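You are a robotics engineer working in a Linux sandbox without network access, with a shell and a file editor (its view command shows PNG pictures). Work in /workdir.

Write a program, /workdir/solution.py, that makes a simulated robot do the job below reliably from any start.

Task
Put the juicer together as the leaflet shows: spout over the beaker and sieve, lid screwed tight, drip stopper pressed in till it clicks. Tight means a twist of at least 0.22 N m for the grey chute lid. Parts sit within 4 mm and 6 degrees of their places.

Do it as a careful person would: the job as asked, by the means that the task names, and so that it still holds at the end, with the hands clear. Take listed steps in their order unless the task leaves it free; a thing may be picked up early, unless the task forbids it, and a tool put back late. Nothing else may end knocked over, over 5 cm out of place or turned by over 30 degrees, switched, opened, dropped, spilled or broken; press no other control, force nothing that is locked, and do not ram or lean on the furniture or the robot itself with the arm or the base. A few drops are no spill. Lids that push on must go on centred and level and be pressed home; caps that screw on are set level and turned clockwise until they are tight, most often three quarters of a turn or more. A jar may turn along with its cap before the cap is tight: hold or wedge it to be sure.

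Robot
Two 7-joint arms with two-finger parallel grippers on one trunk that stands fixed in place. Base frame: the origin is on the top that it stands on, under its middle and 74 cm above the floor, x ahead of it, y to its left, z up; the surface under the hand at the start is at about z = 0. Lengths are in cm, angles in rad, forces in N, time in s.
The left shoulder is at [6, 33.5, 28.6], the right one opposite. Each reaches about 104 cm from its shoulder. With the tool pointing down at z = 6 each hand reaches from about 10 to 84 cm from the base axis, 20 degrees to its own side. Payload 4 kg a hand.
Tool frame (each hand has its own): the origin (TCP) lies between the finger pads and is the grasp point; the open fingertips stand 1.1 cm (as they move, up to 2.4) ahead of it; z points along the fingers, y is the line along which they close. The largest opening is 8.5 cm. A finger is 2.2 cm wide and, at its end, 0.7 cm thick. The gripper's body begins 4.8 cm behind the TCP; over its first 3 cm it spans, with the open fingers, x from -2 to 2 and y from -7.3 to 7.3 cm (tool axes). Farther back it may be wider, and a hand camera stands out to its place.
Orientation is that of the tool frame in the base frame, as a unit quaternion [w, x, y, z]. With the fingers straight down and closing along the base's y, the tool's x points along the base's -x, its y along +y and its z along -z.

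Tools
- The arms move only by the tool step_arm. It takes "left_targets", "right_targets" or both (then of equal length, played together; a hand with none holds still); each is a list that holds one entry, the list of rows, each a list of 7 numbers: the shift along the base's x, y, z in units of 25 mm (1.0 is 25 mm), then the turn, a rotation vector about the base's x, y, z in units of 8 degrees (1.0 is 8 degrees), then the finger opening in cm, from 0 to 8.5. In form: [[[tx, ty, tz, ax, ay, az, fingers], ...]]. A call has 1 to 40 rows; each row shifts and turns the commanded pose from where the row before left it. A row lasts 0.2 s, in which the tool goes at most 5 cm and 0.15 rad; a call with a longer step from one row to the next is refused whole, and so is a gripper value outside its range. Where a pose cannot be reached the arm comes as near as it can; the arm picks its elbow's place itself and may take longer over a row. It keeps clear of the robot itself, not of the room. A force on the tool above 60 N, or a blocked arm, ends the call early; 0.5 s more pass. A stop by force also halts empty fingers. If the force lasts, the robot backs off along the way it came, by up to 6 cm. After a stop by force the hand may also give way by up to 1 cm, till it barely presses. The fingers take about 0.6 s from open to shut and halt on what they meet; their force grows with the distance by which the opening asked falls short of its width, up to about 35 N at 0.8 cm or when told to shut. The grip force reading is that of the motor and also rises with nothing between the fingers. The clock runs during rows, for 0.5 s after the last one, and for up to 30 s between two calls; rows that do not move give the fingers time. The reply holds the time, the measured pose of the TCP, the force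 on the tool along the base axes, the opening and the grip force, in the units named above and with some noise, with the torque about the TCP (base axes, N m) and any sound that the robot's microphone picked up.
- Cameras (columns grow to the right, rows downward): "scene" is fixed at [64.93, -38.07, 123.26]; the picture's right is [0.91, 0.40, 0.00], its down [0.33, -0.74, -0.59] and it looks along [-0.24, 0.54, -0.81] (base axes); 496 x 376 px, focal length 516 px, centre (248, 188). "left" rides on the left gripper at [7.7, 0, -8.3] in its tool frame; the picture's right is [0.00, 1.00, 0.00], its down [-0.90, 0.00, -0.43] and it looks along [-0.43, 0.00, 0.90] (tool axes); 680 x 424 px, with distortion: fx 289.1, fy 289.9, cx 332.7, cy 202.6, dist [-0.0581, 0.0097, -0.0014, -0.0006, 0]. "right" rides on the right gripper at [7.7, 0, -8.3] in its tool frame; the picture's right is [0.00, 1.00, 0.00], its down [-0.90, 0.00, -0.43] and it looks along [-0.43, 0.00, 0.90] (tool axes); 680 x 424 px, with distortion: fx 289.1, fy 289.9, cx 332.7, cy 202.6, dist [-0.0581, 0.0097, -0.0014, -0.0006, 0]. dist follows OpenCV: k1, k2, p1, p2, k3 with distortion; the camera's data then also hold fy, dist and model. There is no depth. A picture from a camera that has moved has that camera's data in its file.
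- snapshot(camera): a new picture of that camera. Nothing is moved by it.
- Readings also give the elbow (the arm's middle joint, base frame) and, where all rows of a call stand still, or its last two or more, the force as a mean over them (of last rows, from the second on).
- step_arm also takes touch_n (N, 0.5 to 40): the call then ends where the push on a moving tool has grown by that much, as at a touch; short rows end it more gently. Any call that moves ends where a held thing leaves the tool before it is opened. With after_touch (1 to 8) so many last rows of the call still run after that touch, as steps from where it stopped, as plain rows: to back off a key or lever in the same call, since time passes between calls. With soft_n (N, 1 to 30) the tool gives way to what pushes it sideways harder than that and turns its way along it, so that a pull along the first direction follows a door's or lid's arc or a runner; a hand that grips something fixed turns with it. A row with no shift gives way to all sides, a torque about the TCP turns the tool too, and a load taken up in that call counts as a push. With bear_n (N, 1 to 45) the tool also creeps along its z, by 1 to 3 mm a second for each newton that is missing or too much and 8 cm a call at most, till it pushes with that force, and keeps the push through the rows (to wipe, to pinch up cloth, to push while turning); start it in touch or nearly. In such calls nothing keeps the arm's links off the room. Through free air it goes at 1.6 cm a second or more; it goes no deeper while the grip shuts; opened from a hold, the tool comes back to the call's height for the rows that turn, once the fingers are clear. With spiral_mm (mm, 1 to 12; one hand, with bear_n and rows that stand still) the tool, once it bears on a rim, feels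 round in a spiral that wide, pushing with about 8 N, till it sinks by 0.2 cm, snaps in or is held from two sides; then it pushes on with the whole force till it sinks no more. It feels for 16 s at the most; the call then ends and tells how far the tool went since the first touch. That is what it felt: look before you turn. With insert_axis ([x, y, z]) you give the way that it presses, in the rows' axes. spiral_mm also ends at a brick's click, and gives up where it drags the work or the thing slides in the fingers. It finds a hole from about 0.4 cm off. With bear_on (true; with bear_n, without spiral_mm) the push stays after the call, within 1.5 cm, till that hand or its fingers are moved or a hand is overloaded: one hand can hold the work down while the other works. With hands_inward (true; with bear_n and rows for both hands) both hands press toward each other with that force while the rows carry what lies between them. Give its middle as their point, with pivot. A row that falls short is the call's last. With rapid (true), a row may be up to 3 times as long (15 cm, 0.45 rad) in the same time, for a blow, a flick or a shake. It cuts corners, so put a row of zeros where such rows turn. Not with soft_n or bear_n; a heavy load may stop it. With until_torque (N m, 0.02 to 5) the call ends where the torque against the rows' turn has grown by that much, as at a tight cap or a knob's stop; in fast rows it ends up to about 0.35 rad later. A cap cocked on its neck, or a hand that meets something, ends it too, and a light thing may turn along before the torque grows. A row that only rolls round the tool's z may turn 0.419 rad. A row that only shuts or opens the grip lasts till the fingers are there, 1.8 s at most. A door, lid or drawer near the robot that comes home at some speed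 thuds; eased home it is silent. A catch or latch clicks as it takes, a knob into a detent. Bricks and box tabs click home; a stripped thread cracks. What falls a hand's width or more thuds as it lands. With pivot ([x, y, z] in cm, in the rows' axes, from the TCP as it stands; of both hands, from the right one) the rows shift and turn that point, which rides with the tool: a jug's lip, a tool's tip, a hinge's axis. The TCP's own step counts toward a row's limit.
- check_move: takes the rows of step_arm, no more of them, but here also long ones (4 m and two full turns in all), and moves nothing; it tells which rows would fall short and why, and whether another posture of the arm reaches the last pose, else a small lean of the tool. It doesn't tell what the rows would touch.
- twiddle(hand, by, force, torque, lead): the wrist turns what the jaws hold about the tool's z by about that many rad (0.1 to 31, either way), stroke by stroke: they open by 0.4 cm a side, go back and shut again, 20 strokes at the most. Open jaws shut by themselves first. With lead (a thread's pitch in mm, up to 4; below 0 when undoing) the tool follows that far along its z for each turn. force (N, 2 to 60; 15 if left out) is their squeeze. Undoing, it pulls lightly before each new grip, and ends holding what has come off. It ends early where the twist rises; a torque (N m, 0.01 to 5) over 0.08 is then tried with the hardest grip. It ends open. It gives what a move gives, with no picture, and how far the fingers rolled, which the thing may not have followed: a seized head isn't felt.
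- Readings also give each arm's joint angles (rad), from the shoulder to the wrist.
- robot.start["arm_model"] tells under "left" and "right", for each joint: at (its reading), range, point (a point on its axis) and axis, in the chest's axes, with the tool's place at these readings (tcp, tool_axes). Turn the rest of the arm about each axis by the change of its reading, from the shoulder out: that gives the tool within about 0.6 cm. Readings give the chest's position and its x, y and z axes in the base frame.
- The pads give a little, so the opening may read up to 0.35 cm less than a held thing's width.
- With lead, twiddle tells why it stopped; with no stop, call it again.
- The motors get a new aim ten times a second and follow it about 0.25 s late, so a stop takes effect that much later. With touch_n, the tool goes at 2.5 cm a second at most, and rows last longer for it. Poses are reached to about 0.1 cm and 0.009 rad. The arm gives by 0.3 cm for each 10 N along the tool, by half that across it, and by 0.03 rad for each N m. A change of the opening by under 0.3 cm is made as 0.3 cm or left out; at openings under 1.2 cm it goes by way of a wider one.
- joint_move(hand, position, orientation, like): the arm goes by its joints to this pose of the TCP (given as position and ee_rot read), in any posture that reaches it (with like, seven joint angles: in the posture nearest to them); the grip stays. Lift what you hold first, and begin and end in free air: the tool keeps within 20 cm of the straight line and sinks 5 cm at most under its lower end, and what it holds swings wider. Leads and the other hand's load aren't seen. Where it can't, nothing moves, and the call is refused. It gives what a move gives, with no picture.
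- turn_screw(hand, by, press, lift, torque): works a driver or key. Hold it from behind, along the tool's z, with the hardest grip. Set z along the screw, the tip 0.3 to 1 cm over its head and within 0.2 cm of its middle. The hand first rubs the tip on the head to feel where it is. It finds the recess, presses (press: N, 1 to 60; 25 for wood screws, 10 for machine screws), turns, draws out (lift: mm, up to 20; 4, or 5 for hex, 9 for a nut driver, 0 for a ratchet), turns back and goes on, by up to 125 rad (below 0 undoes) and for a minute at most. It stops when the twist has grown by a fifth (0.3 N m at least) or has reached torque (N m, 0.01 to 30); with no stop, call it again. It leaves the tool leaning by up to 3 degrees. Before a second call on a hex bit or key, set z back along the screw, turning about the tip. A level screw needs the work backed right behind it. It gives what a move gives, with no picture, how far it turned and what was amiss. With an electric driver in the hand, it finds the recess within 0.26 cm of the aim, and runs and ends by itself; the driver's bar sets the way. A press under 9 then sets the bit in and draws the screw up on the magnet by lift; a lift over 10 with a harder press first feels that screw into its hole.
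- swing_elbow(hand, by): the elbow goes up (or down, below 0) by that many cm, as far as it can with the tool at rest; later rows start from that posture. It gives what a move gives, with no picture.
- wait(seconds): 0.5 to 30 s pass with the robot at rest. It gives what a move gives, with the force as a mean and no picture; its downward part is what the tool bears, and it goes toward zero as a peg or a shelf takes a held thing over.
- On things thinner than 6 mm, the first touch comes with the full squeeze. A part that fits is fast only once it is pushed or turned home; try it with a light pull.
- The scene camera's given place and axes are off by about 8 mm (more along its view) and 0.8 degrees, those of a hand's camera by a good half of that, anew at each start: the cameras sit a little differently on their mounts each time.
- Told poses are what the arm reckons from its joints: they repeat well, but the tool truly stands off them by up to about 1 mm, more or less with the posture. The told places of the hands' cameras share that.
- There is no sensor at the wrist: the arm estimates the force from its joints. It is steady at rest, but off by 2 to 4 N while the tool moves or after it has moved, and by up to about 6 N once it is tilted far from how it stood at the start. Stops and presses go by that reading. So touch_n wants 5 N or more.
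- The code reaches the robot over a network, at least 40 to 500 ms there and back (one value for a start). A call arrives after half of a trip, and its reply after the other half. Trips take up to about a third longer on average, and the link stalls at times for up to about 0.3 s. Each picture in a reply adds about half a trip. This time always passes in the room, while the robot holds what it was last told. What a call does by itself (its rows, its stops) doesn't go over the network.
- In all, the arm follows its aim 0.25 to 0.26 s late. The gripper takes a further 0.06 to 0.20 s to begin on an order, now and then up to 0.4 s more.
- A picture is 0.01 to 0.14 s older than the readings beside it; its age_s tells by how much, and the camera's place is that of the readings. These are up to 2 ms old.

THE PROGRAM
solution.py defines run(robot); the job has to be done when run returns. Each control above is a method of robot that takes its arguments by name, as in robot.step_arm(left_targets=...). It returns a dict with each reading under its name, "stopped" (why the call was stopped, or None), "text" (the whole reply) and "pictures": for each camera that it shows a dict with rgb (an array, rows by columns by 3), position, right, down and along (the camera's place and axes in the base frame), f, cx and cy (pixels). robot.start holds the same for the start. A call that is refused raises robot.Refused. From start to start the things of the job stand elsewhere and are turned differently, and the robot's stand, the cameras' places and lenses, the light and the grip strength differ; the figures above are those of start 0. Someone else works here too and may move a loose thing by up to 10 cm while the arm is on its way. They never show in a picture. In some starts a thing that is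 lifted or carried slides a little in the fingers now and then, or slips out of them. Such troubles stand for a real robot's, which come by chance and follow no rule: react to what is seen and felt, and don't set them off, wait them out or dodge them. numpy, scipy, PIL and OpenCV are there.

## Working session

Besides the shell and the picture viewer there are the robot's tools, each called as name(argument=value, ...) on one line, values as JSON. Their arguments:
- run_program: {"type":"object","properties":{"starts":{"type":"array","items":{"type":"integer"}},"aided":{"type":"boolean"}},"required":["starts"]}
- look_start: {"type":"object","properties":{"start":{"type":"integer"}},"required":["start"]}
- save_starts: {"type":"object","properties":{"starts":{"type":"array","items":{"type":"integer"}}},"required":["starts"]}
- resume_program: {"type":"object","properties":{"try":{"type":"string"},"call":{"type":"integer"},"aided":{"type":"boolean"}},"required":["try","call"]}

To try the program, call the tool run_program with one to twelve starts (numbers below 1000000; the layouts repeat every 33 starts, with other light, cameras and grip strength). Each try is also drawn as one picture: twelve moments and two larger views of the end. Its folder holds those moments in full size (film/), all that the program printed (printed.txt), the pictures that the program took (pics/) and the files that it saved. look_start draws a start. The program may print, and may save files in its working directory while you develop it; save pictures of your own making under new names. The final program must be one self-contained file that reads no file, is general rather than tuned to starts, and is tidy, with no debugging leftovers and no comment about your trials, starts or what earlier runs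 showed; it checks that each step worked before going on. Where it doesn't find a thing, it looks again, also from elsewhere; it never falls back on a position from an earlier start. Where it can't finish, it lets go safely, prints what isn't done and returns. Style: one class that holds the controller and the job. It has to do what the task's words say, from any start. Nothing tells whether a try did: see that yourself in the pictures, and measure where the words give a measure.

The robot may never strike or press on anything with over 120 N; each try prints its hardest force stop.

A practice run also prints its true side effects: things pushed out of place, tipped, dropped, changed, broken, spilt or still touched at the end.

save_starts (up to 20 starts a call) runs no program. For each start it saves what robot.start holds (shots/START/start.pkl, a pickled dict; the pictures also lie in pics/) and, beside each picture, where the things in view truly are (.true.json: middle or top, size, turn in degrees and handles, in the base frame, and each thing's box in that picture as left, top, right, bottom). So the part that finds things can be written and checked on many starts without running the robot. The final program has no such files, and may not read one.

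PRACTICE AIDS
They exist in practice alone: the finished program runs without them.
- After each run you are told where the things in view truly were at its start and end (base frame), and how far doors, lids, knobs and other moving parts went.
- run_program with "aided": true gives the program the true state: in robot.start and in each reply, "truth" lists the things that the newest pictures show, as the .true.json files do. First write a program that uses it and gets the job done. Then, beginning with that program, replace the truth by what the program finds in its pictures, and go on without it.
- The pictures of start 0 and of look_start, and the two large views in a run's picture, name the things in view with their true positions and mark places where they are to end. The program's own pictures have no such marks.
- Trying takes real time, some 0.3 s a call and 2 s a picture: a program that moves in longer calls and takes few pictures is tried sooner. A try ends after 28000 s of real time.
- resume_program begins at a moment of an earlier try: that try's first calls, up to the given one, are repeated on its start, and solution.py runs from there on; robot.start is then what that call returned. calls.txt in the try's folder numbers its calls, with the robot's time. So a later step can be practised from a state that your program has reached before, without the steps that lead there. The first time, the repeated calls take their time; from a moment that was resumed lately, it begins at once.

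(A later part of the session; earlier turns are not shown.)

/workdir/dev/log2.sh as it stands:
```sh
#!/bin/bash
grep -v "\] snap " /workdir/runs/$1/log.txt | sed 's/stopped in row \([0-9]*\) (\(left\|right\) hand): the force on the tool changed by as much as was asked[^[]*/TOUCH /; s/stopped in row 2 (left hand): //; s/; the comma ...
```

run_program(starts=[125,126,127,128], aided=true)

```text
start 125: the program ran to its end; ended at 1167 s after 501 calls; force stops 0; side effects: none; picture: runs/024_start125/film.png
truly, at the start (base frame, cm): orange beaker middle [41.0, 17.5, 5.1], turned 90.0 degrees; black pulp cup middle [41.7, 51.7, 5.1], turned 90.0 degrees; white sieve middle [41.0, 26.5, 2.4], turned 90.0 degrees; grey juicing bowl middle [20.0, 6.6, 3.9], turned 90.0 degrees; red seal middle [41.0, 33.5, 1.6], turned 90.0 degrees; green wiper ring middle [33.0, 70.5, 3.9], turned 90.0 degrees; strainer basket middle [32.5, 0.5, 4.4], turned 90.0 degrees; brown auger middle [32.5, 10.5, 3.8], turned 90.0 degrees; cream hopper middle [33.9, 58.3, 3.0], turned 90.0 degrees; black pusher middle [21.5, 69.5, 5.3], turned 90.0 degrees; yellow pulp gate middle [41.0, 45.3, 2.7], turned 90.0 degrees; grey chute lid middle [20.7, 57.8, 4.9], turned 90.0 degrees; orange drip stopper middle [41.0, 39.5, 2.4], turned 90.0 degrees; juicer base middle [23.5, 35.0, 8.2], turned 90.0 degrees; juicer board middle [29.5, 35.0, 1.1], turned 90.0 degrees
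truly, at the end (base frame, cm): orange beaker middle [23.5, 25.1, 5.7], turned 45.0 degrees; black pulp cup middle [23.5, 44.8, 5.7], turned 105.0 degrees; white sieve middle [23.6, 25.0, 9.6], turned -15.0 degrees; grey juicing bowl middle [23.6, 35.1, 13.9], turned 91.0 degrees; cream hopper middle [23.7, 35.0, 25.0], turned 108.0 degrees; black pusher middle [23.7, 35.0, 24.3], turned 44.0 degrees; yellow pulp gate middle [23.4, 43.2, 14.3], turned 91.0 degrees; grey chute lid middle [23.6, 35.0, 20.1], turned 46.0 degrees; orange drip stopper middle [23.7, 26.4, 14.6], turned -2.0 degrees; juicer base middle [23.6, 35.0, 8.2], turned 90.0 degrees; juicer board middle [29.5, 35.0, 1.1], turned 90.0 degrees
CASE Dev.drops={'sieve':0.95,'bowl':0.95,'seal':0.95,'wiper':0.95,'basket':0.95,'lid':0.95,'hopper':0.95}
sieve: dropped on purpose
bowl: dropped on purpose
seal: dropped on purpose
wiper: dropped on purpose
basket: dropped on purpose
basket: it is no longer where it was
basket: it is no longer where it was
basket: it is no longer where it was
basket: it is no longer where it was
lid: dropped on purpose
hopper: dropped on purpose
The juicer is put together.

start 126: the program ran to its end; ended at 603 s after 235 calls; force stops 0; side effects: none; picture: runs/024_start126/film.png
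truly, at the start (base frame, cm): orange beaker middle [41.0, 17.5, 5.1], turned 90.0 degrees; black pulp cup middle [41.7, 51.7, 5.1], turned 90.0 degrees; white sieve middle [41.0, 26.5, 2.4], turned 90.0 degrees; grey juicing bowl middle [20.0, 6.6, 3.9], turned 90.0 degrees; red seal middle [41.0, 33.5, 1.6], turned 90.0 degrees; green wiper ring middle [33.0, 70.5, 3.9], turned 90.0 degrees; strainer basket middle [32.5, 0.5, 4.4], turned 90.0 degrees; brown auger middle [32.5, 10.5, 3.8], turned 90.0 degrees; cream hopper middle [33.9, 58.3, 3.0], turned 90.0 degrees; black pusher middle [21.5, 69.5, 5.3], turned 90.0 degrees; yellow pulp gate middle [41.0, 45.3, 2.7], turned 90.0 degrees; grey chute lid middle [20.7, 57.8, 4.9], turned 90.0 degrees; orange drip stopper middle [41.0, 39.5, 2.4], turned 90.0 degrees; juicer base middle [23.5, 35.0, 8.2], turned 90.0 degrees; juicer board middle [29.5, 35.0, 1.1], turned 90.0 degrees
truly, at the end (base frame, cm): orange beaker middle [41.2, 17.5, 5.1], turned -4.0 degrees; black pulp cup middle [23.5, 45.0, 5.7], turned 105.0 degrees; white sieve middle [41.1, 17.5, 9.0], turned -64.0 degrees; grey juicing bowl middle [24.6, 12.8, 3.9], turned 93.0 degrees; red seal middle [41.0, 33.5, 1.6], turned 90.0 degrees; green wiper ring middle [33.0, 70.5, 3.9], turned 90.0 degrees; strainer basket middle [32.5, 0.5, 4.4], turned 90.0 degrees; brown auger middle [32.5, 10.5, 3.8], turned 90.0 degrees; cream hopper middle [33.9, 58.3, 3.0], turned 90.0 degrees; black pusher middle [21.5, 69.5, 5.3], turned 90.0 degrees; yellow pulp gate middle [41.0, 45.3, 2.7], turned 90.0 degrees; grey chute lid middle [20.7, 57.8, 4.9], turned 90.0 degrees; orange drip stopper middle [41.0, 39.5, 2.4], turned 90.0 degrees; juicer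 base middle [23.5, 35.0, 8.2], turned 90.0 degrees; juicer leaflet middle [-0.7, 64.1, 13.3], turned 83.0 degrees
CASE Dev.drops={'bowl':0.2,'gate':0.9,'auger':0.6,'lid':0.2}
bowl: dropped on purpose
beaker: the arm fell short
beaker: it is no longer where it was
beaker: it is no longer where it was
beaker: it is not to be seen
beaker: the arm fell short
beaker: the arm fell short
beaker: the arm fell short
Not done: beaker, sieve, bowl, gate, stopper, seal, wiper, basket, auger, lid, hopper, pusher

start 127: the program ran to its end; ended at 219 s after 103 calls; force stops 0; side effects: none; picture: runs/024_start127/film.png
truly, at the start (base frame, cm): orange beaker middle [41.0, 17.5, 5.1], turned 90.0 degrees; black pulp cup middle [41.7, 51.7, 5.1], turned 90.0 degrees; white sieve middle [41.0, 26.5, 2.4], turned 90.0 degrees; grey juicing bowl middle [20.0, 6.6, 3.9], turned 90.0 degrees; red seal middle [41.0, 33.5, 1.6], turned 90.0 degrees; green wiper ring middle [33.0, 70.5, 3.9], turned 90.0 degrees; strainer basket middle [32.5, 0.5, 4.4], turned 90.0 degrees; brown auger middle [32.5, 10.5, 3.8], turned 90.0 degrees; cream hopper middle [33.9, 58.3, 3.0], turned 90.0 degrees; black pusher middle [21.5, 69.5, 5.3], turned 90.0 degrees; yellow pulp gate middle [41.0, 45.3, 2.7], turned 90.0 degrees; grey chute lid middle [20.7, 57.8, 4.9], turned 90.0 degrees; orange drip stopper middle [41.0, 39.5, 2.4], turned 90.0 degrees; juicer base middle [23.5, 35.0, 8.2], turned 90.0 degrees; juicer board middle [29.5, 35.0, 1.1], turned 90.0 degrees
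truly, at the end (base frame, cm): orange beaker middle [18.1, 19.4, 3.6], turned -91.0 degrees; black pulp cup middle [23.4, 44.9, 5.7], turned 105.0 degrees; white sieve middle [41.0, 26.5, 2.4], turned 90.0 degrees; grey juicing bowl middle [20.0, 6.6, 3.9], turned 90.0 degrees; red seal middle [41.0, 33.5, 1.6], turned 90.0 degrees; green wiper ring middle [33.0, 70.5, 3.9], turned 90.0 degrees; strainer basket middle [32.5, 0.5, 4.4], turned 90.0 degrees; brown auger middle [32.5, 10.5, 3.8], turned 90.0 degrees; cream hopper middle [33.9, 58.3, 3.0], turned 90.0 degrees; black pusher middle [21.5, 69.5, 5.3], turned 90.0 degrees; yellow pulp gate middle [41.0, 45.3, 2.7], turned 90.0 degrees; grey chute lid middle [20.7, 57.8, 4.9], turned 90.0 degrees; orange drip stopper middle [41.0, 39.5, 2.4], turned 90.0 degrees; juicer base middle [23.5, 35.0, 8.2], turned 90.0 degrees; juicer board middle [29.5, 35.0, 1.1], turned 90.0 degrees
CASE Dev.drops={'beaker':0.9,'stopper':0.3,'wiper':0.4,'pusher':0.4}
beaker: it is no longer where it was
beaker: dropped on purpose
beaker: the hand cannot get at it
beaker: the hand cannot get at it
beaker: the hand cannot get at it
beaker: the hand cannot get at it
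beaker: the hand cannot get at it
Not done: beaker, sieve, bowl, gate, stopper, seal, wiper, basket, auger, lid, hopper, pusher

start 128: the program ran to its end; ended at 429 s after 242 calls; force stops 0; side effects: none; picture: runs/024_start128/film.png
truly, at the start (base frame, cm): orange beaker middle [41.0, 17.5, 5.1], turned 90.0 degrees; black pulp cup middle [41.7, 51.7, 5.1], turned 90.0 degrees; white sieve middle [41.0, 26.5, 2.4], turned 90.0 degrees; grey juicing bowl middle [20.0, 6.6, 3.9], turned 90.0 degrees; red seal middle [41.0, 33.5, 1.6], turned 90.0 degrees; green wiper ring middle [33.0, 70.5, 3.9], turned 90.0 degrees; strainer basket middle [32.5, 0.5, 4.4], turned 90.0 degrees; brown auger middle [32.5, 10.5, 3.8], turned 90.0 degrees; cream hopper middle [33.9, 58.3, 3.0], turned 90.0 degrees; black pusher middle [21.5, 69.5, 5.3], turned 90.0 degrees; yellow pulp gate middle [41.0, 45.3, 2.7], turned 90.0 degrees; grey chute lid middle [20.7, 57.8, 4.9], turned 90.0 degrees; orange drip stopper middle [41.0, 39.5, 2.4], turned 90.0 degrees; juicer base middle [23.5, 35.0, 8.2], turned 90.0 degrees; juicer board middle [29.5, 35.0, 1.1], turned 90.0 degrees; juicer leaflet middle [-0.3, 62.9, 13.3], turned 87.0 degrees
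truly, at the end (base frame, cm): orange beaker middle [23.5, 25.1, 5.7], turned 45.0 degrees; black pulp cup middle [23.5, 44.9, 5.7], turned 105.0 degrees; white sieve middle [23.5, 25.1, 9.6], turned -15.0 degrees; grey juicing bowl middle [23.6, 35.2, 13.9], turned 90.0 degrees; red seal middle [41.3, 33.5, 1.6], turned 90.0 degrees; strainer basket middle [32.5, 0.5, 4.4], turned 90.0 degrees; brown auger middle [32.5, 10.5, 3.8], turned 90.0 degrees; black pusher middle [21.5, 69.5, 5.3], turned 90.0 degrees; yellow pulp gate middle [23.7, 43.3, 14.3], turned 89.0 degrees; grey chute lid middle [20.7, 57.8, 4.9], turned 90.0 degrees; orange drip stopper middle [23.5, 26.5, 14.6], turned -2.0 degrees; juicer base middle [23.5, 35.0, 8.2], turned 90.0 degrees; juicer board middle [29.5, 35.0, 1.1], turned 90.0 degrees
CASE Dev.drops={'basket':0.4,'lid':0.4,'hopper':0.4,'pusher':0.7}
beaker: it is no longer where it was
seal: the arm was stopped on its way
seal: the arm was stopped on its way
seal: the arm was stopped on its way
seal: the arm was stopped on its way
seal: the arm was stopped on its way
seal: the arm was stopped on its way
seal: it slipped out of the fingers
Not done: seal, wiper, basket, auger, lid, hopper, pusher
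```

```bash
cd /workdir; dev/log2.sh 024_start128 250 | grep -v "^   fit" | awk '/^seal plan/{f=1} f' | head -34; echo =====126; dev/log2.sh 024_start126 250 | grep -v "^   fit" | awk '/DROP/{f=1} f' | head -90
```

```text
seal plan w 3.6 pen 0.00 take 0.00 [41.09 33.58  3.98] tilt 4 yaw -165 put 11.76 [23.62 35.11 15.04] tilt 4 yaw -165
  [142] 261s l  [41.89, 33.85, 14.98] yaw -165.2 tilt 3.9 F [-1.7, 0.0, 2.0] g 5.2 0.0 j4 1.94 j6 1.03 j7 0.41 el -15  
  [144] 263s l  [41.22, 33.68, 5.75] yaw -164.8 tilt 3.9 F [-1.6, -0.5, 1.2] g 5.2 0.2 j4 2.07 j6 0.80 j7 0.59 el -16  
  [146] 265s l {'touch_n': 8} [41.09, 33.51, 3.83] yaw -164.8 tilt 4.1 F [-0.8, 0.6, 1.3] g 5.2 0.1 j4 2.08 j6 0.76 j7 0.63 el -16  
  [147] 267s l  [41.08, 33.53, 3.94] yaw -165.1 tilt 3.9 F [-1.9, 0.1, 0.6] g 3.17 10.1 j4 2.08 j6 0.76 j7 0.64 el -16  stopped in row 1 (left hand): the held thing left the tool
>>> seal: the arm was stopped on its way
  [148] 268s l  [41.08, 33.55, 3.84] yaw -165.1 tilt 3.9 F [-1.5, 1.1, 1.0] g 4.0 0.0 j4 2.09 j6 0.76 j7 0.64 el -16  
  [149] 270s l  [41.02, 33.59, 11.87] yaw -165.1 tilt 3.8 F [-1.1, 1.8, -0.5] g 4.0 0.1 j4 2.02 j6 0.94 j7 0.47 el -16  
  [150] 273s l  [42.81, 28.65, 19.67] yaw 110.0 tilt 0.3 F [-0.7, 1.6, 0.1] g 8.48 0.0 j4 1.90 j6 0.99 j7 1.46 el -9  
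  [152] 277s l  [45.88, 35.34, 19.67] yaw -159.5 tilt 0.2 F [-1.5, 0.0, 0.6] g 8.48 0.1 j4 1.81 j6 1.12 j7 0.29 el -15  
  [154] 280s l  [39.15, 38.5, 19.67] yaw -70.3 tilt 0.2 F [0.2, 0.3, 0.3] g 8.48 0.0 j4 2.00 j6 1.25 j7 -0.85 el -23  
   guesses seal 1s 0.89 [41.  33.6  1.6] t0 | 0.67 [41.  33.6  1.6] t180 | 0.45 [41.1 33.5  2. ] t86 | 0.26 [41.2 32.4  2.5] t90 TRUE@155 [41.1, 33.4, 1.6] yaw 90.0 tilt 0 z [0.9, 2.2]
seal plan w 3.6 pen 0.00 take 0.00 [41.12 33.58  3.91] tilt 4 yaw -165 put 11.76 [23.62 35.11 15.04] tilt 4 yaw -165
  [156] 284s lswing_elbow {'by': 30} [39.16, 38.51, 19.62] yaw -70.4 tilt 0.2 F [-0.7, 0.9, 0.0] g 8.48 0.1 j4 2.01 j6 0.93 j7 -1.50 el -6  
  [157] 288s l  [41.87, 33.8, 14.94] yaw -164.9 tilt 3.9 F [-1.3, 0.3, 1.4] g 5.2 0.0 j4 1.95 j6 0.94 j7 0.22 el -10  
  [159] 290s l  [41.31, 33.62, 5.6] yaw -164.8 tilt 3.9 F [0.2, 1.6, 1.4] g 5.2 0.0 j4 2.07 j6 0.72 j7 0.47 el -13  
  [161] 291s l {'touch_n': 8} [41.02, 33.48, 3.97] yaw -165.1 tilt 4.0 F [-0.6, -0.4, 0.4] g 5.2 0.0 j4 2.09 j6 0.68 j7 0.51 el -13  
  [162] 293s l  [41.06, 33.5, 4.01] yaw -165.2 tilt 3.9 F [-1.7, -1.6, 1.2] g 3.07 9.9 j4 2.09 j6 0.68 j7 0.51 el -13  stopped in row 1 (left hand): the held thing left the tool
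>>> seal: the arm was stopped on its way
  [163] 294s l  [41.06, 33.49, 4.01] yaw -165.2 tilt 4.0 F [-1.9, -1.6, 0.2] g 3.84 0.0 j4 2.09 j6 0.68 j7 0.51 el -13  
  [164] 295s l  [41.06, 33.45, 12.04] yaw -165.2 tilt 3.9 F [-2.7, 0.6, -0.7] g 3.84 0.1 j4 2.01 j6 0.89 j7 0.35 el -13  
  [165] 299s l  [42.77, 28.64, 19.68] yaw 110.0 tilt 0.0 F [-0.5, 0.5, 0.4] g 8.51 0.0 j4 1.90 j6 0.98 j7 1.43 el -8  
  [167] 302s l  [45.93, 35.34, 19.63] yaw -159.9 tilt 0.2 F [-1.9, 0.2, -0.5] g 8.51 0.1 j4 1.81 j6 1.11 j7 0.27 el -15  
  [169] 306s l  [39.22, 38.38, 19.73] yaw -70.0 tilt 0.2 F [0.0, 0.0, 1.1] g 8.51 0.1 j4 1.99 j6 1.23 j7 -0.90 el -22  
   guesses seal 1s 0.88 [41.  33.5  1.6] t0 | 0.66 [41.  33.5  1.5] t180 | 0.44 [41.2 33.4  1.8] t89 | 0.25 [41.3 32.4  2.6] t90 TRUE@170 [41.1, 33.4, 1.6] yaw 90.0 tilt 0 z [0.9, 2.2]
seal plan w 3.6 pen 0.00 take 0.00 [41.13 33.56  3.86] tilt 4 yaw -165 put 11.76 [23.62 35.11 15.04] tilt 4 yaw -165
  [171] 310s lswing_elbow {'by': 30} [39.25, 38.38, 19.73] yaw -70.2 tilt 0.2 F [-1.9, -0.2, 0.7] g 8.51 0.1 j4 2.00 j6 0.95 j7 -1.47 el -7  
  [172] 314s l  [41.85, 33.81, 14.78] yaw -165.1 tilt 3.8 F [-1.2, 2.0, 1.6] g 5.25 0.1 j4 1.96 j6 0.94 j7 0.23 el -11  
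  [174] 315s l  [41.29, 33.6, 5.67] yaw -164.9 tilt 4.0 F [-1.5, 0.7, 1.6] g 5.25 0.0 j4 2.07 j6 0.72 j7 0.47 el -12  
  [176] 317s l {'touch_n': 8} [41.14, 33.44, 3.91] yaw -164.8 tilt 4.1 F [-2.0, 0.5, 1.9] g 5.25 0.0 j4 2.08 j6 0.70 j7 0.53 el -13  
  [177] 319s l  [41.13, 33.51, 3.94] yaw -164.9 tilt 4.1 F [-2.0, 0.1, -0.3] g 3.07 11.9 j4 2.08 j6 0.70 j7 0.55 el -13  stopped in row 1 (left hand): the held thing left the tool
>>> seal: the arm was stopped on its way
  [178] 320s l  [41.13, 33.5, 3.94] yaw -164.9 tilt 4.1 F [-2.0, 0.1, -0.2] g 3.87 0.2 j4 2.08 j6 0.70 j7 0.55 el -13  
  [179] 321s l  [41.09, 33.53, 12.02] yaw -164.9 tilt 4.0 F [-1.4, 0.7, -0.3] g 3.87 0.0 j4 2.01 j6 0.90 j7 0.38 el -13  
=====126
   DROP bowl [23.84 10.87 12.26] tilt 0 yaw 1
  [76] 174s l  [24.52, 17.69, 19.71] yaw 179.9 tilt 0.3 F [-1.1, 1.4, 0.8] g 1.49 0.1 j4 2.25 j6 0.88 j7 -0.59 el -2  
>>> bowl: dropped on purpose
  [77] 175s l  [24.52, 17.69, 19.7] yaw 179.9 tilt 0.4 F [-1.1, 1.3, 0.8] g 2.27 0.1 j4 2.25 j6 0.88 j7 -0.59 el -2  
  [78] 177s l  [24.54, 17.68, 27.78] yaw 179.9 tilt 0.3 F [-0.2, -1.0, 1.1] g 2.27 0.1 j4 2.06 j6 1.19 j7 -0.76 el 2  
  [79] 181s l  [24.07, 30.1, 20.27] yaw -96.0 tilt 0.5 F [-1.5, 0.4, 5.0] g 8.53 0.0 j4 2.36 j6 0.93 j7 -1.79 el 5  
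  [81] 185s l  [28.69, 24.45, 20.29] yaw 173.9 tilt 0.3 F [-2.3, 1.0, 0.4] g 8.53 0.1 j4 2.23 j6 0.90 j7 -0.15 el -2  
  [83] 189s l  [22.97, 19.74, 20.26] yaw 84.0 tilt 0.4 F [1.2, 1.5, 1.8] g 8.53 0.1 j4 2.29 j6 0.90 j7 0.97 el 1  
   guesses beaker 3s 0.29 [24.7 26.6  3.9] t87 | 0.28 [23.1 25.2  4. ] t89 | 0.25 [22.9 25.1  4. ] t88 | 0.25 [24.3 25.2  3.8] t86 TRUE@84 [23.5, 24.6, 5.7] yaw 30.0 tilt 59 z [0.5, 10.9]
   guesses beaker 1s 0.31 [23.2 23.8  6. ] t26 | 0.28 [24.4 26.6  5.9] t20 | 0.25 [22.9 23.6  5.9] t25 | 0.24 [24.  25.3  6.2] t24 TRUE@84 [23.5, 24.6, 5.7] yaw 30.0 tilt 59 z [0.5, 10.9]
  [85] 198s l  [29.05, 65.06, 33.32] yaw -179.9 tilt 16.0 F [-0.8, -1.2, 0.3] g 8.53 0.1 j4 1.67 j6 1.20 j7 0.94 el 9  
  [87] 202s l  [29.22, 34.98, 33.3] yaw 179.8 tilt 16.0 F [0.7, 0.4, 1.9] g 8.53 0.0 j4 2.09 j6 1.53 j7 1.17 el -27  
  [89] 205s lswing_elbow {'by': 30} [29.22, 35.0, 33.29] yaw 179.7 tilt 16.0 F [-0.6, 0.2, 2.2] g 8.53 0.1 j4 2.10 j6 1.22 j7 0.54 el -12  
  [90] 208s l  [29.08, 5.0, 33.33] yaw -179.8 tilt 15.8 F [-1.1, 2.0, 0.8] g 8.53 0.0 j4 1.76 j6 1.31 j7 -0.33 el -22  
   guesses beaker 3s 0.45 [23.8 24.5  4.3] t85 | 0.40 [23.7 24.2  4.6] t91 | 0.40 [22.9 26.   3.6] t94 | 0.36 [24.5 25.8  5. ] t176 TRUE@91 [23.5, 24.6, 5.7] yaw 30.0 tilt 59 z [0.5, 10.9]
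  [92] 214s lswing_elbow {'by': 30} [29.07, 5.01, 33.34] yaw -179.7 tilt 15.9 F [-1.7, 0.0, 0.1] g 8.53 0.1 j4 1.76 j6 1.18 j7 -0.91 el -7  
  [93] 217s l  [23.97, 27.4, 23.23] yaw -103.6 tilt 0.2 F [0.4, -0.6, 1.4] g 8.53 0.0 j4 2.27 j6 1.14 j7 -2.21 el 16  
  [95] 221s l  [27.91, 20.98, 23.26] yaw 166.0 tilt 0.3 F [-0.9, 1.4, 0.9] g 8.53 0.0 j4 2.13 j6 1.33 j7 -1.21 el 25  
  [97] 224s lswing_elbow {'by': 30} [27.91, 21.02, 23.27] yaw 166.1 tilt 0.1 F [0.1, 0.3, 1.0] g 8.53 0.1 j4 2.14 j6 1.04 j7 -0.53 el 8  
  [98] 227s l  [21.47, 17.28, 23.29] yaw 76.2 tilt 0.3 F [0.3, 0.8, 1.2] g 8.53 0.1 j4 2.21 j6 1.21 j7 0.23 el 21  
   guesses sieve 4s 0.37 [24.7 20.5  3.5] t67 | 0.36 [23.6 19.2  3.7] t65 | 0.29 [22.4 12.7  2.4] t0 | 0.21 [22.5 11.7  2.7] t177 TRUE@99 [21.6, 21.7, 7.6] yaw -24.0 tilt 58 z [3.8, 11.4]
   guesses sieve 1s 0.65 [21.6 21.6  7.6] t58 | 0.32 [23.3 20.5  4.7] t110 | 0.32 [24.5 19.2  4.1] t86 | 0.32 [23.6 20.   6.1] t110 TRUE@99 [21.6, 21.7, 7.6] yaw -24.0 tilt 58 z [3.8, 11.4]
  [100] 235s lswing_elbow {'by': 30} [21.49, 17.3, 23.26] yaw 76.4 tilt 0.4 F [-1.0, 0.1, 1.5] g 8.53 0.1 j4 2.21 j6 1.05 j7 0.72 el 8  
  [101] 237s l  [22.1, 8.12, 19.68] yaw 61.6 tilt 0.1 F [-2.1, 0.7, 2.0] g 8.53 0.1 j4 2.10 j6 0.96 j7 1.52 el -11  
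  [103] 241s l  [29.2, 10.18, 19.71] yaw 151.9 tilt 0.2 F [-2.4, -0.1, 0.8] g 8.53 0.0 j4 2.02 j6 1.17 j7 0.53 el -21  
  [105] 244s lswing_elbow {'by': 30} [29.18, 10.18, 19.68] yaw 151.9 tilt 0.2 F [-1.1, 0.9, 1.1] g 8.53 0.1 j4 2.04 j6 0.92 j7 -0.07 el -5  
  [106] 248s l  [27.02, 17.26, 19.68] yaw -118.2 tilt 0.3 F [-0.6, -1.1, 0.9] g 8.53 0.1 j4 2.20 j6 0.89 j7 -1.52 el -4  
   guesses bowl 22s 0.69 [24.6 12.8  4.3] t0 | 0.42 [24.6 12.5  3.7] t0 | 0.34 [24.6 12.9  3.6] t178 | 0.22 [25.9 14.4  3.7] t178 TRUE@107 [24.6, 12.8, 3.9] yaw 93.0 tilt 0 z [0.9, 6.9]
  [108] 275s l  [32.56, 62.41, 33.35] yaw -174.9 tilt 14.8 F [-1.0, 0.5, 0.7] g 8.53 0.1 j4 1.69 j6 1.45 j7 1.51 el -17  
>>> beaker: the arm fell short
  [109] 276s l  [32.57, 62.37, 33.35] yaw -174.9 tilt 14.8 F [-1.0, 0.5, 0.8] g 8.53 0.0 j4 1.69 j6 1.45 j7 1.50 el -17  
  [110] 277s l  [32.55, 62.36, 35.97] yaw -174.9 tilt 14.8 F [-0.7, 0.3, 0.6] g 8.53 0.1 j4 1.62 j6 1.51 j7 1.46 el -16  
  [111] 282s l  [22.94, 19.82, 20.29] yaw 84.0 tilt 0.5 F [-0.7, 0.4, 2.2] g 8.53 0.1 j4 2.29 j6 1.26 j7 2.08 el -26  
  [113] 284s lswing_elbow {'by': 30} [22.97, 19.8, 20.32] yaw 84.0 tilt 0.1 F [-0.2, 1.7, 0.9] g 8.53 0.1 j4 2.29 j6 0.94 j7 1.36 el -8  
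  [114] 288s l  [28.69, 24.38, 20.26] yaw 174.2 tilt 0.2 F [0.0, -1.3, 0.6] g 8.53 0.1 j4 2.22 j6 1.06 j7 0.44 el -17  
  [116] 290s lswing_elbow {'by': 30} [28.67, 24.37, 20.26] yaw 174.0 tilt 0.2 F [-1.4, 0.7, 1.0] g 8.53 0.2 j4 2.22 j6 0.92 j7 -0.06 el -5  
  [117] 294s l  [24.06, 30.12, 20.24] yaw -95.8 tilt 0.1 F [1.1, 1.0, 0.3] g 8.53 0.1 j4 2.36 j6 1.08 j7 -0.85 el -20  
   guesses beaker 3s 0.36 [23.1 25.3  3.9] t84 | 0.34 [24.4 25.9  4.1] t86 | 0.32 [24.3 25.4  3.9] t92 | 0.31 [23.8 24.8  3.5] t91 TRUE@118 [23.5, 24.6, 5.7] yaw 30.0 tilt 59 z [0.5, 10.9]
   guesses beaker 1s 0.33 [23.1 24.   5.5] t27 | 0.30 [24.5 26.5  5.9] t21 | 0.28 [23.  23.1  5.1] t25 | 0.25 [24.1 25.3  6.4] t26 TRUE@118 [23.5, 24.6, 5.7] yaw 30.0 tilt 59 z [0.5, 10.9]
  [119] 300s lswing_elbow {'by': 30} [24.09, 30.13, 20.25] yaw -96.0 tilt 0.1 F [-0.7, 1.2, 1.3] g 8.53 0.0 j4 2.36 j6 0.95 j7 -1.31 el -8  
  [120] 305s l  [39.88, 68.99, 32.87] yaw -135.0 tilt 10.1 F [0.1, 0.8, 1.3] g 8.53 0.1 j4 1.41 j6 1.24 j7 -0.12 el 5  
  [122] 309s l  [39.99, 38.9, 32.92] yaw -135.0 tilt 10.3 F [1.0, 1.2, 2.1] g 8.53 0.1 j4 1.80 j6 1.20 j7 -0.75 el 0  
  [124] 312s l  [40.01, 8.93, 32.9] yaw -134.9 tilt 9.8 F [-0.5, 1.3, 3.3] g 8.53 0.1 j4 1.49 j6 1.46 j7 -1.82 el 9  
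   guesses beaker 2s 0.47 [24.  25.2  5.2] t85 | 0.47 [23.7 25.3  4.6] t98 | 0.43 [24.1 22.5  3.4] t89 | 0.40 [24.2 22.7  4.1] t88 TRUE@125 [23.5, 24.6, 5.7] yaw 30.0 tilt 59 z [0.5, 10.9]
  [126] 318s l  [27.03, 17.27, 19.73] yaw -118.6 tilt 0.2 F [-2.1, 1.7, 3.7] g 8.53 0.0 j4 2.19 j6 0.89 j7 -1.82 el 3  
  [128] 322s l  [29.16, 10.21, 19.76] yaw 151.8 tilt 0.3 F [-1.3, 1.7, 2.3] g 8.53 0.0 j4 2.02 j6 1.01 j7 -0.79 el 13  
  [130] 326s l  [22.13, 8.05, 19.59] yaw 61.8 tilt 0.1 F [1.2, 0.0, 1.4] g 8.53 0.1 j4 2.10 j6 1.19 j7 0.17 el 23  
   guesses bowl 22s 0.67 [24.6 12.8  4.3] t0 | 0.41 [24.6 12.5  3.9] t0 | 0.32 [24.6 12.8  3.7] t178 | 0.19 [25.2 14.6  3.4] t178 TRUE@131 [24.6, 12.8, 3.9] yaw 93.0 tilt 0 z [0.9, 6.9]
  [132] 351s lswing_elbow {'by': 30} [22.15, 8.05, 19.6] yaw 62.0 tilt 0.1 F [-1.3, -0.7, 1.2] g 8.53 0.0 j4 2.11 j6 0.90 j7 0.91 el 4  
  [133] 357s l  [39.95, 68.99, 32.86] yaw -135.2 tilt 10.0 F [-0.2, -0.2, 0.4] g 8.53 0.1 j4 1.43 j6 1.24 j7 0.14 el -2  
  [135] 361s l  [39.91, 38.92, 32.92] yaw -135.3 tilt 10.1 F [-0.2, 1.0, 1.3] g 8.53 0.1 j4 1.82 j6 1.20 j7 -0.74 el 0  
  [137] 364s l  [39.94, 8.95, 32.87] yaw -134.8 tilt 10.1 F [0.1, 0.8, 1.5] g 8.53 0.0 j4 1.51 j6 1.39 j7 -1.64 el 3  
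   guesses bowl 92s 0.65 [24.5 12.8  4.3] t0 | 0.60 [24.5 12.5  4.3] t0 | 0.52 [24.3 12.7  4.2] t0 | 0.33 [26.2 14.6  6.1] t90 TRUE@138 [24.6, 12.8, 3.9] yaw 93.0 tilt 0 z [0.9, 6.9]
  [139] 397s l  [35.17, 4.87, 19.7] yaw -121.4 tilt 0.3 F [0.9, 0.3, 1.8] g 8.53 0.1 j4 1.81 j6 0.98 j7 -1.92 el 4  
  [141] 401s l  [36.98, -2.33, 19.7] yaw 148.8 tilt 0.4 F [-0.6, 1.7, 1.3] g 8.53 0.0 j4 1.57 j6 1.13 j7 -0.64 el 10  
  [143] 405s l  [29.79, -4.08, 19.72] yaw 58.7 tilt 0.1 F [0.5, -0.2, -0.1] g 8.53 0.2 j4 1.67 j6 1.19 j7 0.55 el 16  
   guesses basket 5s 0.76 [32.5  0.5  4.4] t0 | 0.32 [30.8  2.2  4.5] t79 | 0.31 [31.2  1.3  4.8] t78 | 0.31 [32.8  0.4  4.7] t78 TRUE@144 [32.5, 0.5, 4.4] yaw 90.0 tilt 0 z [0.9, 7.9]
  [145] 412s l  [30.65, 5.57, 19.7] yaw 68.7 tilt 0.2 F [-2.0, -1.3, 2.0] g 8.53 0.1 j4 1.89 j6 1.08 j7 0.54 el 15  
  [147] 416s l  [37.36, 8.54, 19.75] yaw 159.2 tilt 0.2 F [-2.3, 0.4, 1.6] g 8.53 0.1 j4 1.81 j6 1.02 j7 -0.61 el 8  
  [149] 420s l  [34.38, 15.26, 19.62] yaw -110.9 tilt 0.3 F [0.3, -1.5, 0.4] g 8.53 0.1 j4 2.01 j6 0.92 j7 -1.86 el 3  
   guesses auger 3s 0.70 [32.5 10.4  3.8] t0 | 0.46 [31.5 10.9  2.5] t113 | 0.41 [31.9 11.3  2.3] t111 | 0.41 [32.5  9.4  2.3] t111 TRUE@150 [32.5, 10.5, 3.8] yaw 90.0 tilt 0 z [0.9, 6.7]
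beaker plan w 5.8 pen 0.80 take 0.86 [24.97 25.68  9.  ] tilt 20 yaw 75 put 0.59 [23.44 24.68 10.28] tilt 20 yaw 75
   RESULT beaker False [ 1.52  1.   -1.27] tilt 0 yaw 75 TRUE@150 [23.5, 24.6, 5.7] yaw 30.0 tilt 59 z [0.5, 10.9]
  [151] 429s l  [23.92, 22.07, 19.35] yaw 74.8 tilt 20.3 F [-1.5, -0.7, 1.4] g 7.45 0.0 j4 2.24 j6 1.11 j7 0.52 el 6  
>>> beaker: it is no longer where it was
  [153] 431s l  [23.92, 22.09, 19.35] yaw 75.0 tilt 20.3 F [-1.5, -0.8, 1.4] g 8.32 0.0 j4 2.24 j6 1.11 j7 0.51 el 6  
  [154] 432s l  [23.9, 22.07, 27.4] yaw 74.9 tilt 20.0 F [1.4, -0.9, -0.3] g 8.32 0.1 j4 2.06 j6 1.32 j7 0.86 el -2  
  [155] 434s l  [22.97, 19.75, 20.25] yaw 84.2 tilt 0.2 F [-0.2, 0.7, 2.4] g 8.32 0.1 j4 2.29 j6 0.92 j7 1.12 el -2  
  [157] 438s l  [28.72, 24.48, 20.23] yaw 173.9 tilt 0.2 F [-1.4, 0.3, 2.1] g 8.32 0.0 j4 2.23 j6 0.90 j7 -0.24 el 0  
  [159] 442s l  [24.06, 30.07, 20.24] yaw -95.8 tilt 0.3 F [1.2, -0.6, 0.3] g 8.32 0.1 j4 2.36 j6 0.94 j7 -1.43 el -5  
   guesses beaker 3s 0.35 [23.1 25.3  3.8] t84 | 0.34 [22.9 25.2  3.9] t90 | 0.32 [24.2 25.   3.8] t91 | 0.24 [22.9 22.8  4.4] t0 TRUE@160 [23.5, 24.6, 5.7] yaw 30.0 tilt 59 z [0.5, 10.9]
   guesses beaker 1s 0.35 [23.2 24.   5.9] t28 | 0.31 [24.5 26.6  5.8] t20 | 0.27 [23.9 25.1  6.2] t25 | 0.24 [23.  23.7  5.5] t19 TRUE@160 [23.5, 24.6, 5.7] yaw 30.0 tilt 59 z [0.5, 10.9]
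  [161] 451s l  [35.93, 61.04, 32.91] yaw 134.5 tilt 9.7 F [-0.4, -0.8, 0.6] g 8.32 0.0 j4 1.51 j6 1.39 j7 1.66 el 2  
  [163] 455s l  [35.95, 31.0, 32.88] yaw 135.2 tilt 10.1 F [-1.0, 1.9, 1.0] g 8.32 0.0 j4 1.89 j6 1.24 j7 0.98 el -2  
  [165] 458s l  [35.96, 1.08, 32.94] yaw 134.8 tilt 9.8 F [-0.2, 0.1, 0.6] g 8.32 0.1 j4 1.57 j6 1.22 j7 -0.26 el 7  
   guesses beaker 3s 0.48 [24.  25.1  4.2] t87 | 0.42 [23.9 24.8  3.5] t91 | 0.38 [23.7 25.2  4.4] t89 | 0.34 [23.4 26.7  3.1] t89 TRUE@166 [23.5, 24.6, 5.7] yaw 30.0 tilt 59 z [0.5, 10.9]
  [167] check_move every row is in reach
beaker plan w 5.6 pen 1.24 take 0.91 [23.57 23.72  8.65] tilt 9 yaw -116 put 0.00 [42.28 17.41  7.62] tilt 30 yaw 180
  [168] 469s l  [25.29, 23.42, 19.5] yaw -116.2 tilt 9.3 F [0.1, 1.0, 3.2] g 7.24 0.1 j4 2.21 j6 1.02 j7 -1.54 el 1  
  [170] 471s l  [24.81, 24.13, 14.04] yaw -122.9 tilt 7.6 F [-0.6, -0.7, 1.3] g 7.24 0.1 j4 2.35 j6 0.77 j7 -1.60 el 3  
  [172] 474s l {'touch_n': 8} [24.44, 24.66, 8.74] yaw -122.6 tilt 8.0 F [-0.2, -0.5, 1.6] g 7.24 0.0 j4 2.45 j6 0.54 j7 -1.89 el 5  
  [173] 476s l  [24.42, 24.68, 8.77] yaw -122.6 tilt 7.9 F [-0.2, -0.2, 1.7] g 5.21 39.1 j4 2.45 j6 0.54 j7 -1.88 el 5  
   grip beaker [ 0.06  0.13 -0.  ] [ 0.   0.2 -0.2]  above 1.04 true [0. 0. 0.] tilt 59 err [0.56 0.6  0.23]
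  [175] 478s l  [24.45, 24.64, 11.87] yaw -122.4 tilt 8.0 F [-0.5, 1.4, 0.8] g 5.16 39.3 j4 2.40 j6 0.67 j7 -1.77 el 4  
  [176] 481s l  [42.35, 17.51, 10.52] yaw 179.9 tilt 30.4 F [0.1, -1.2, 1.3] g 5.16 38.4 j4 1.46 j6 1.39 j7 -0.58 el 11  
   grip beaker [-0.89 -0.01 -0.25] [-0.1 19.6  0.2] SLID above 3.30 true [-0.09 -0.03 -0.05] tilt 26 err [ 0.22 -0.13  0.36]
  [178] 486s l {'touch_n': 6} [43.54, 17.57, 6.68] yaw -179.5 tilt 49.6 F [0.4, 1.1, 0.4] g 5.16 38.1 j4 1.08 j6 1.75 j7 -0.51 el 9  TOUCH 
  [179] 487s l  [43.55, 17.56, 6.7] yaw -179.5 tilt 49.6 F [0.3, 1.2, 0.9] g 6.32 0.0 j4 1.08 j6 1.75 j7 -0.51 el 9  
  [180] 489s l  [43.5, 17.57, 13.69] yaw -179.5 tilt 49.5 F [1.2, -0.2, 0.2] g 6.32 0.0 j4 1.07 j6 1.85 j7 -0.53 el 9  
beaker plan w 5.8 pen 0.80 take 0.00 [41.37 17.34  9.75] tilt 20 yaw 165 put 0.59 [23.44 24.68 10.28] tilt 20 yaw 75
```

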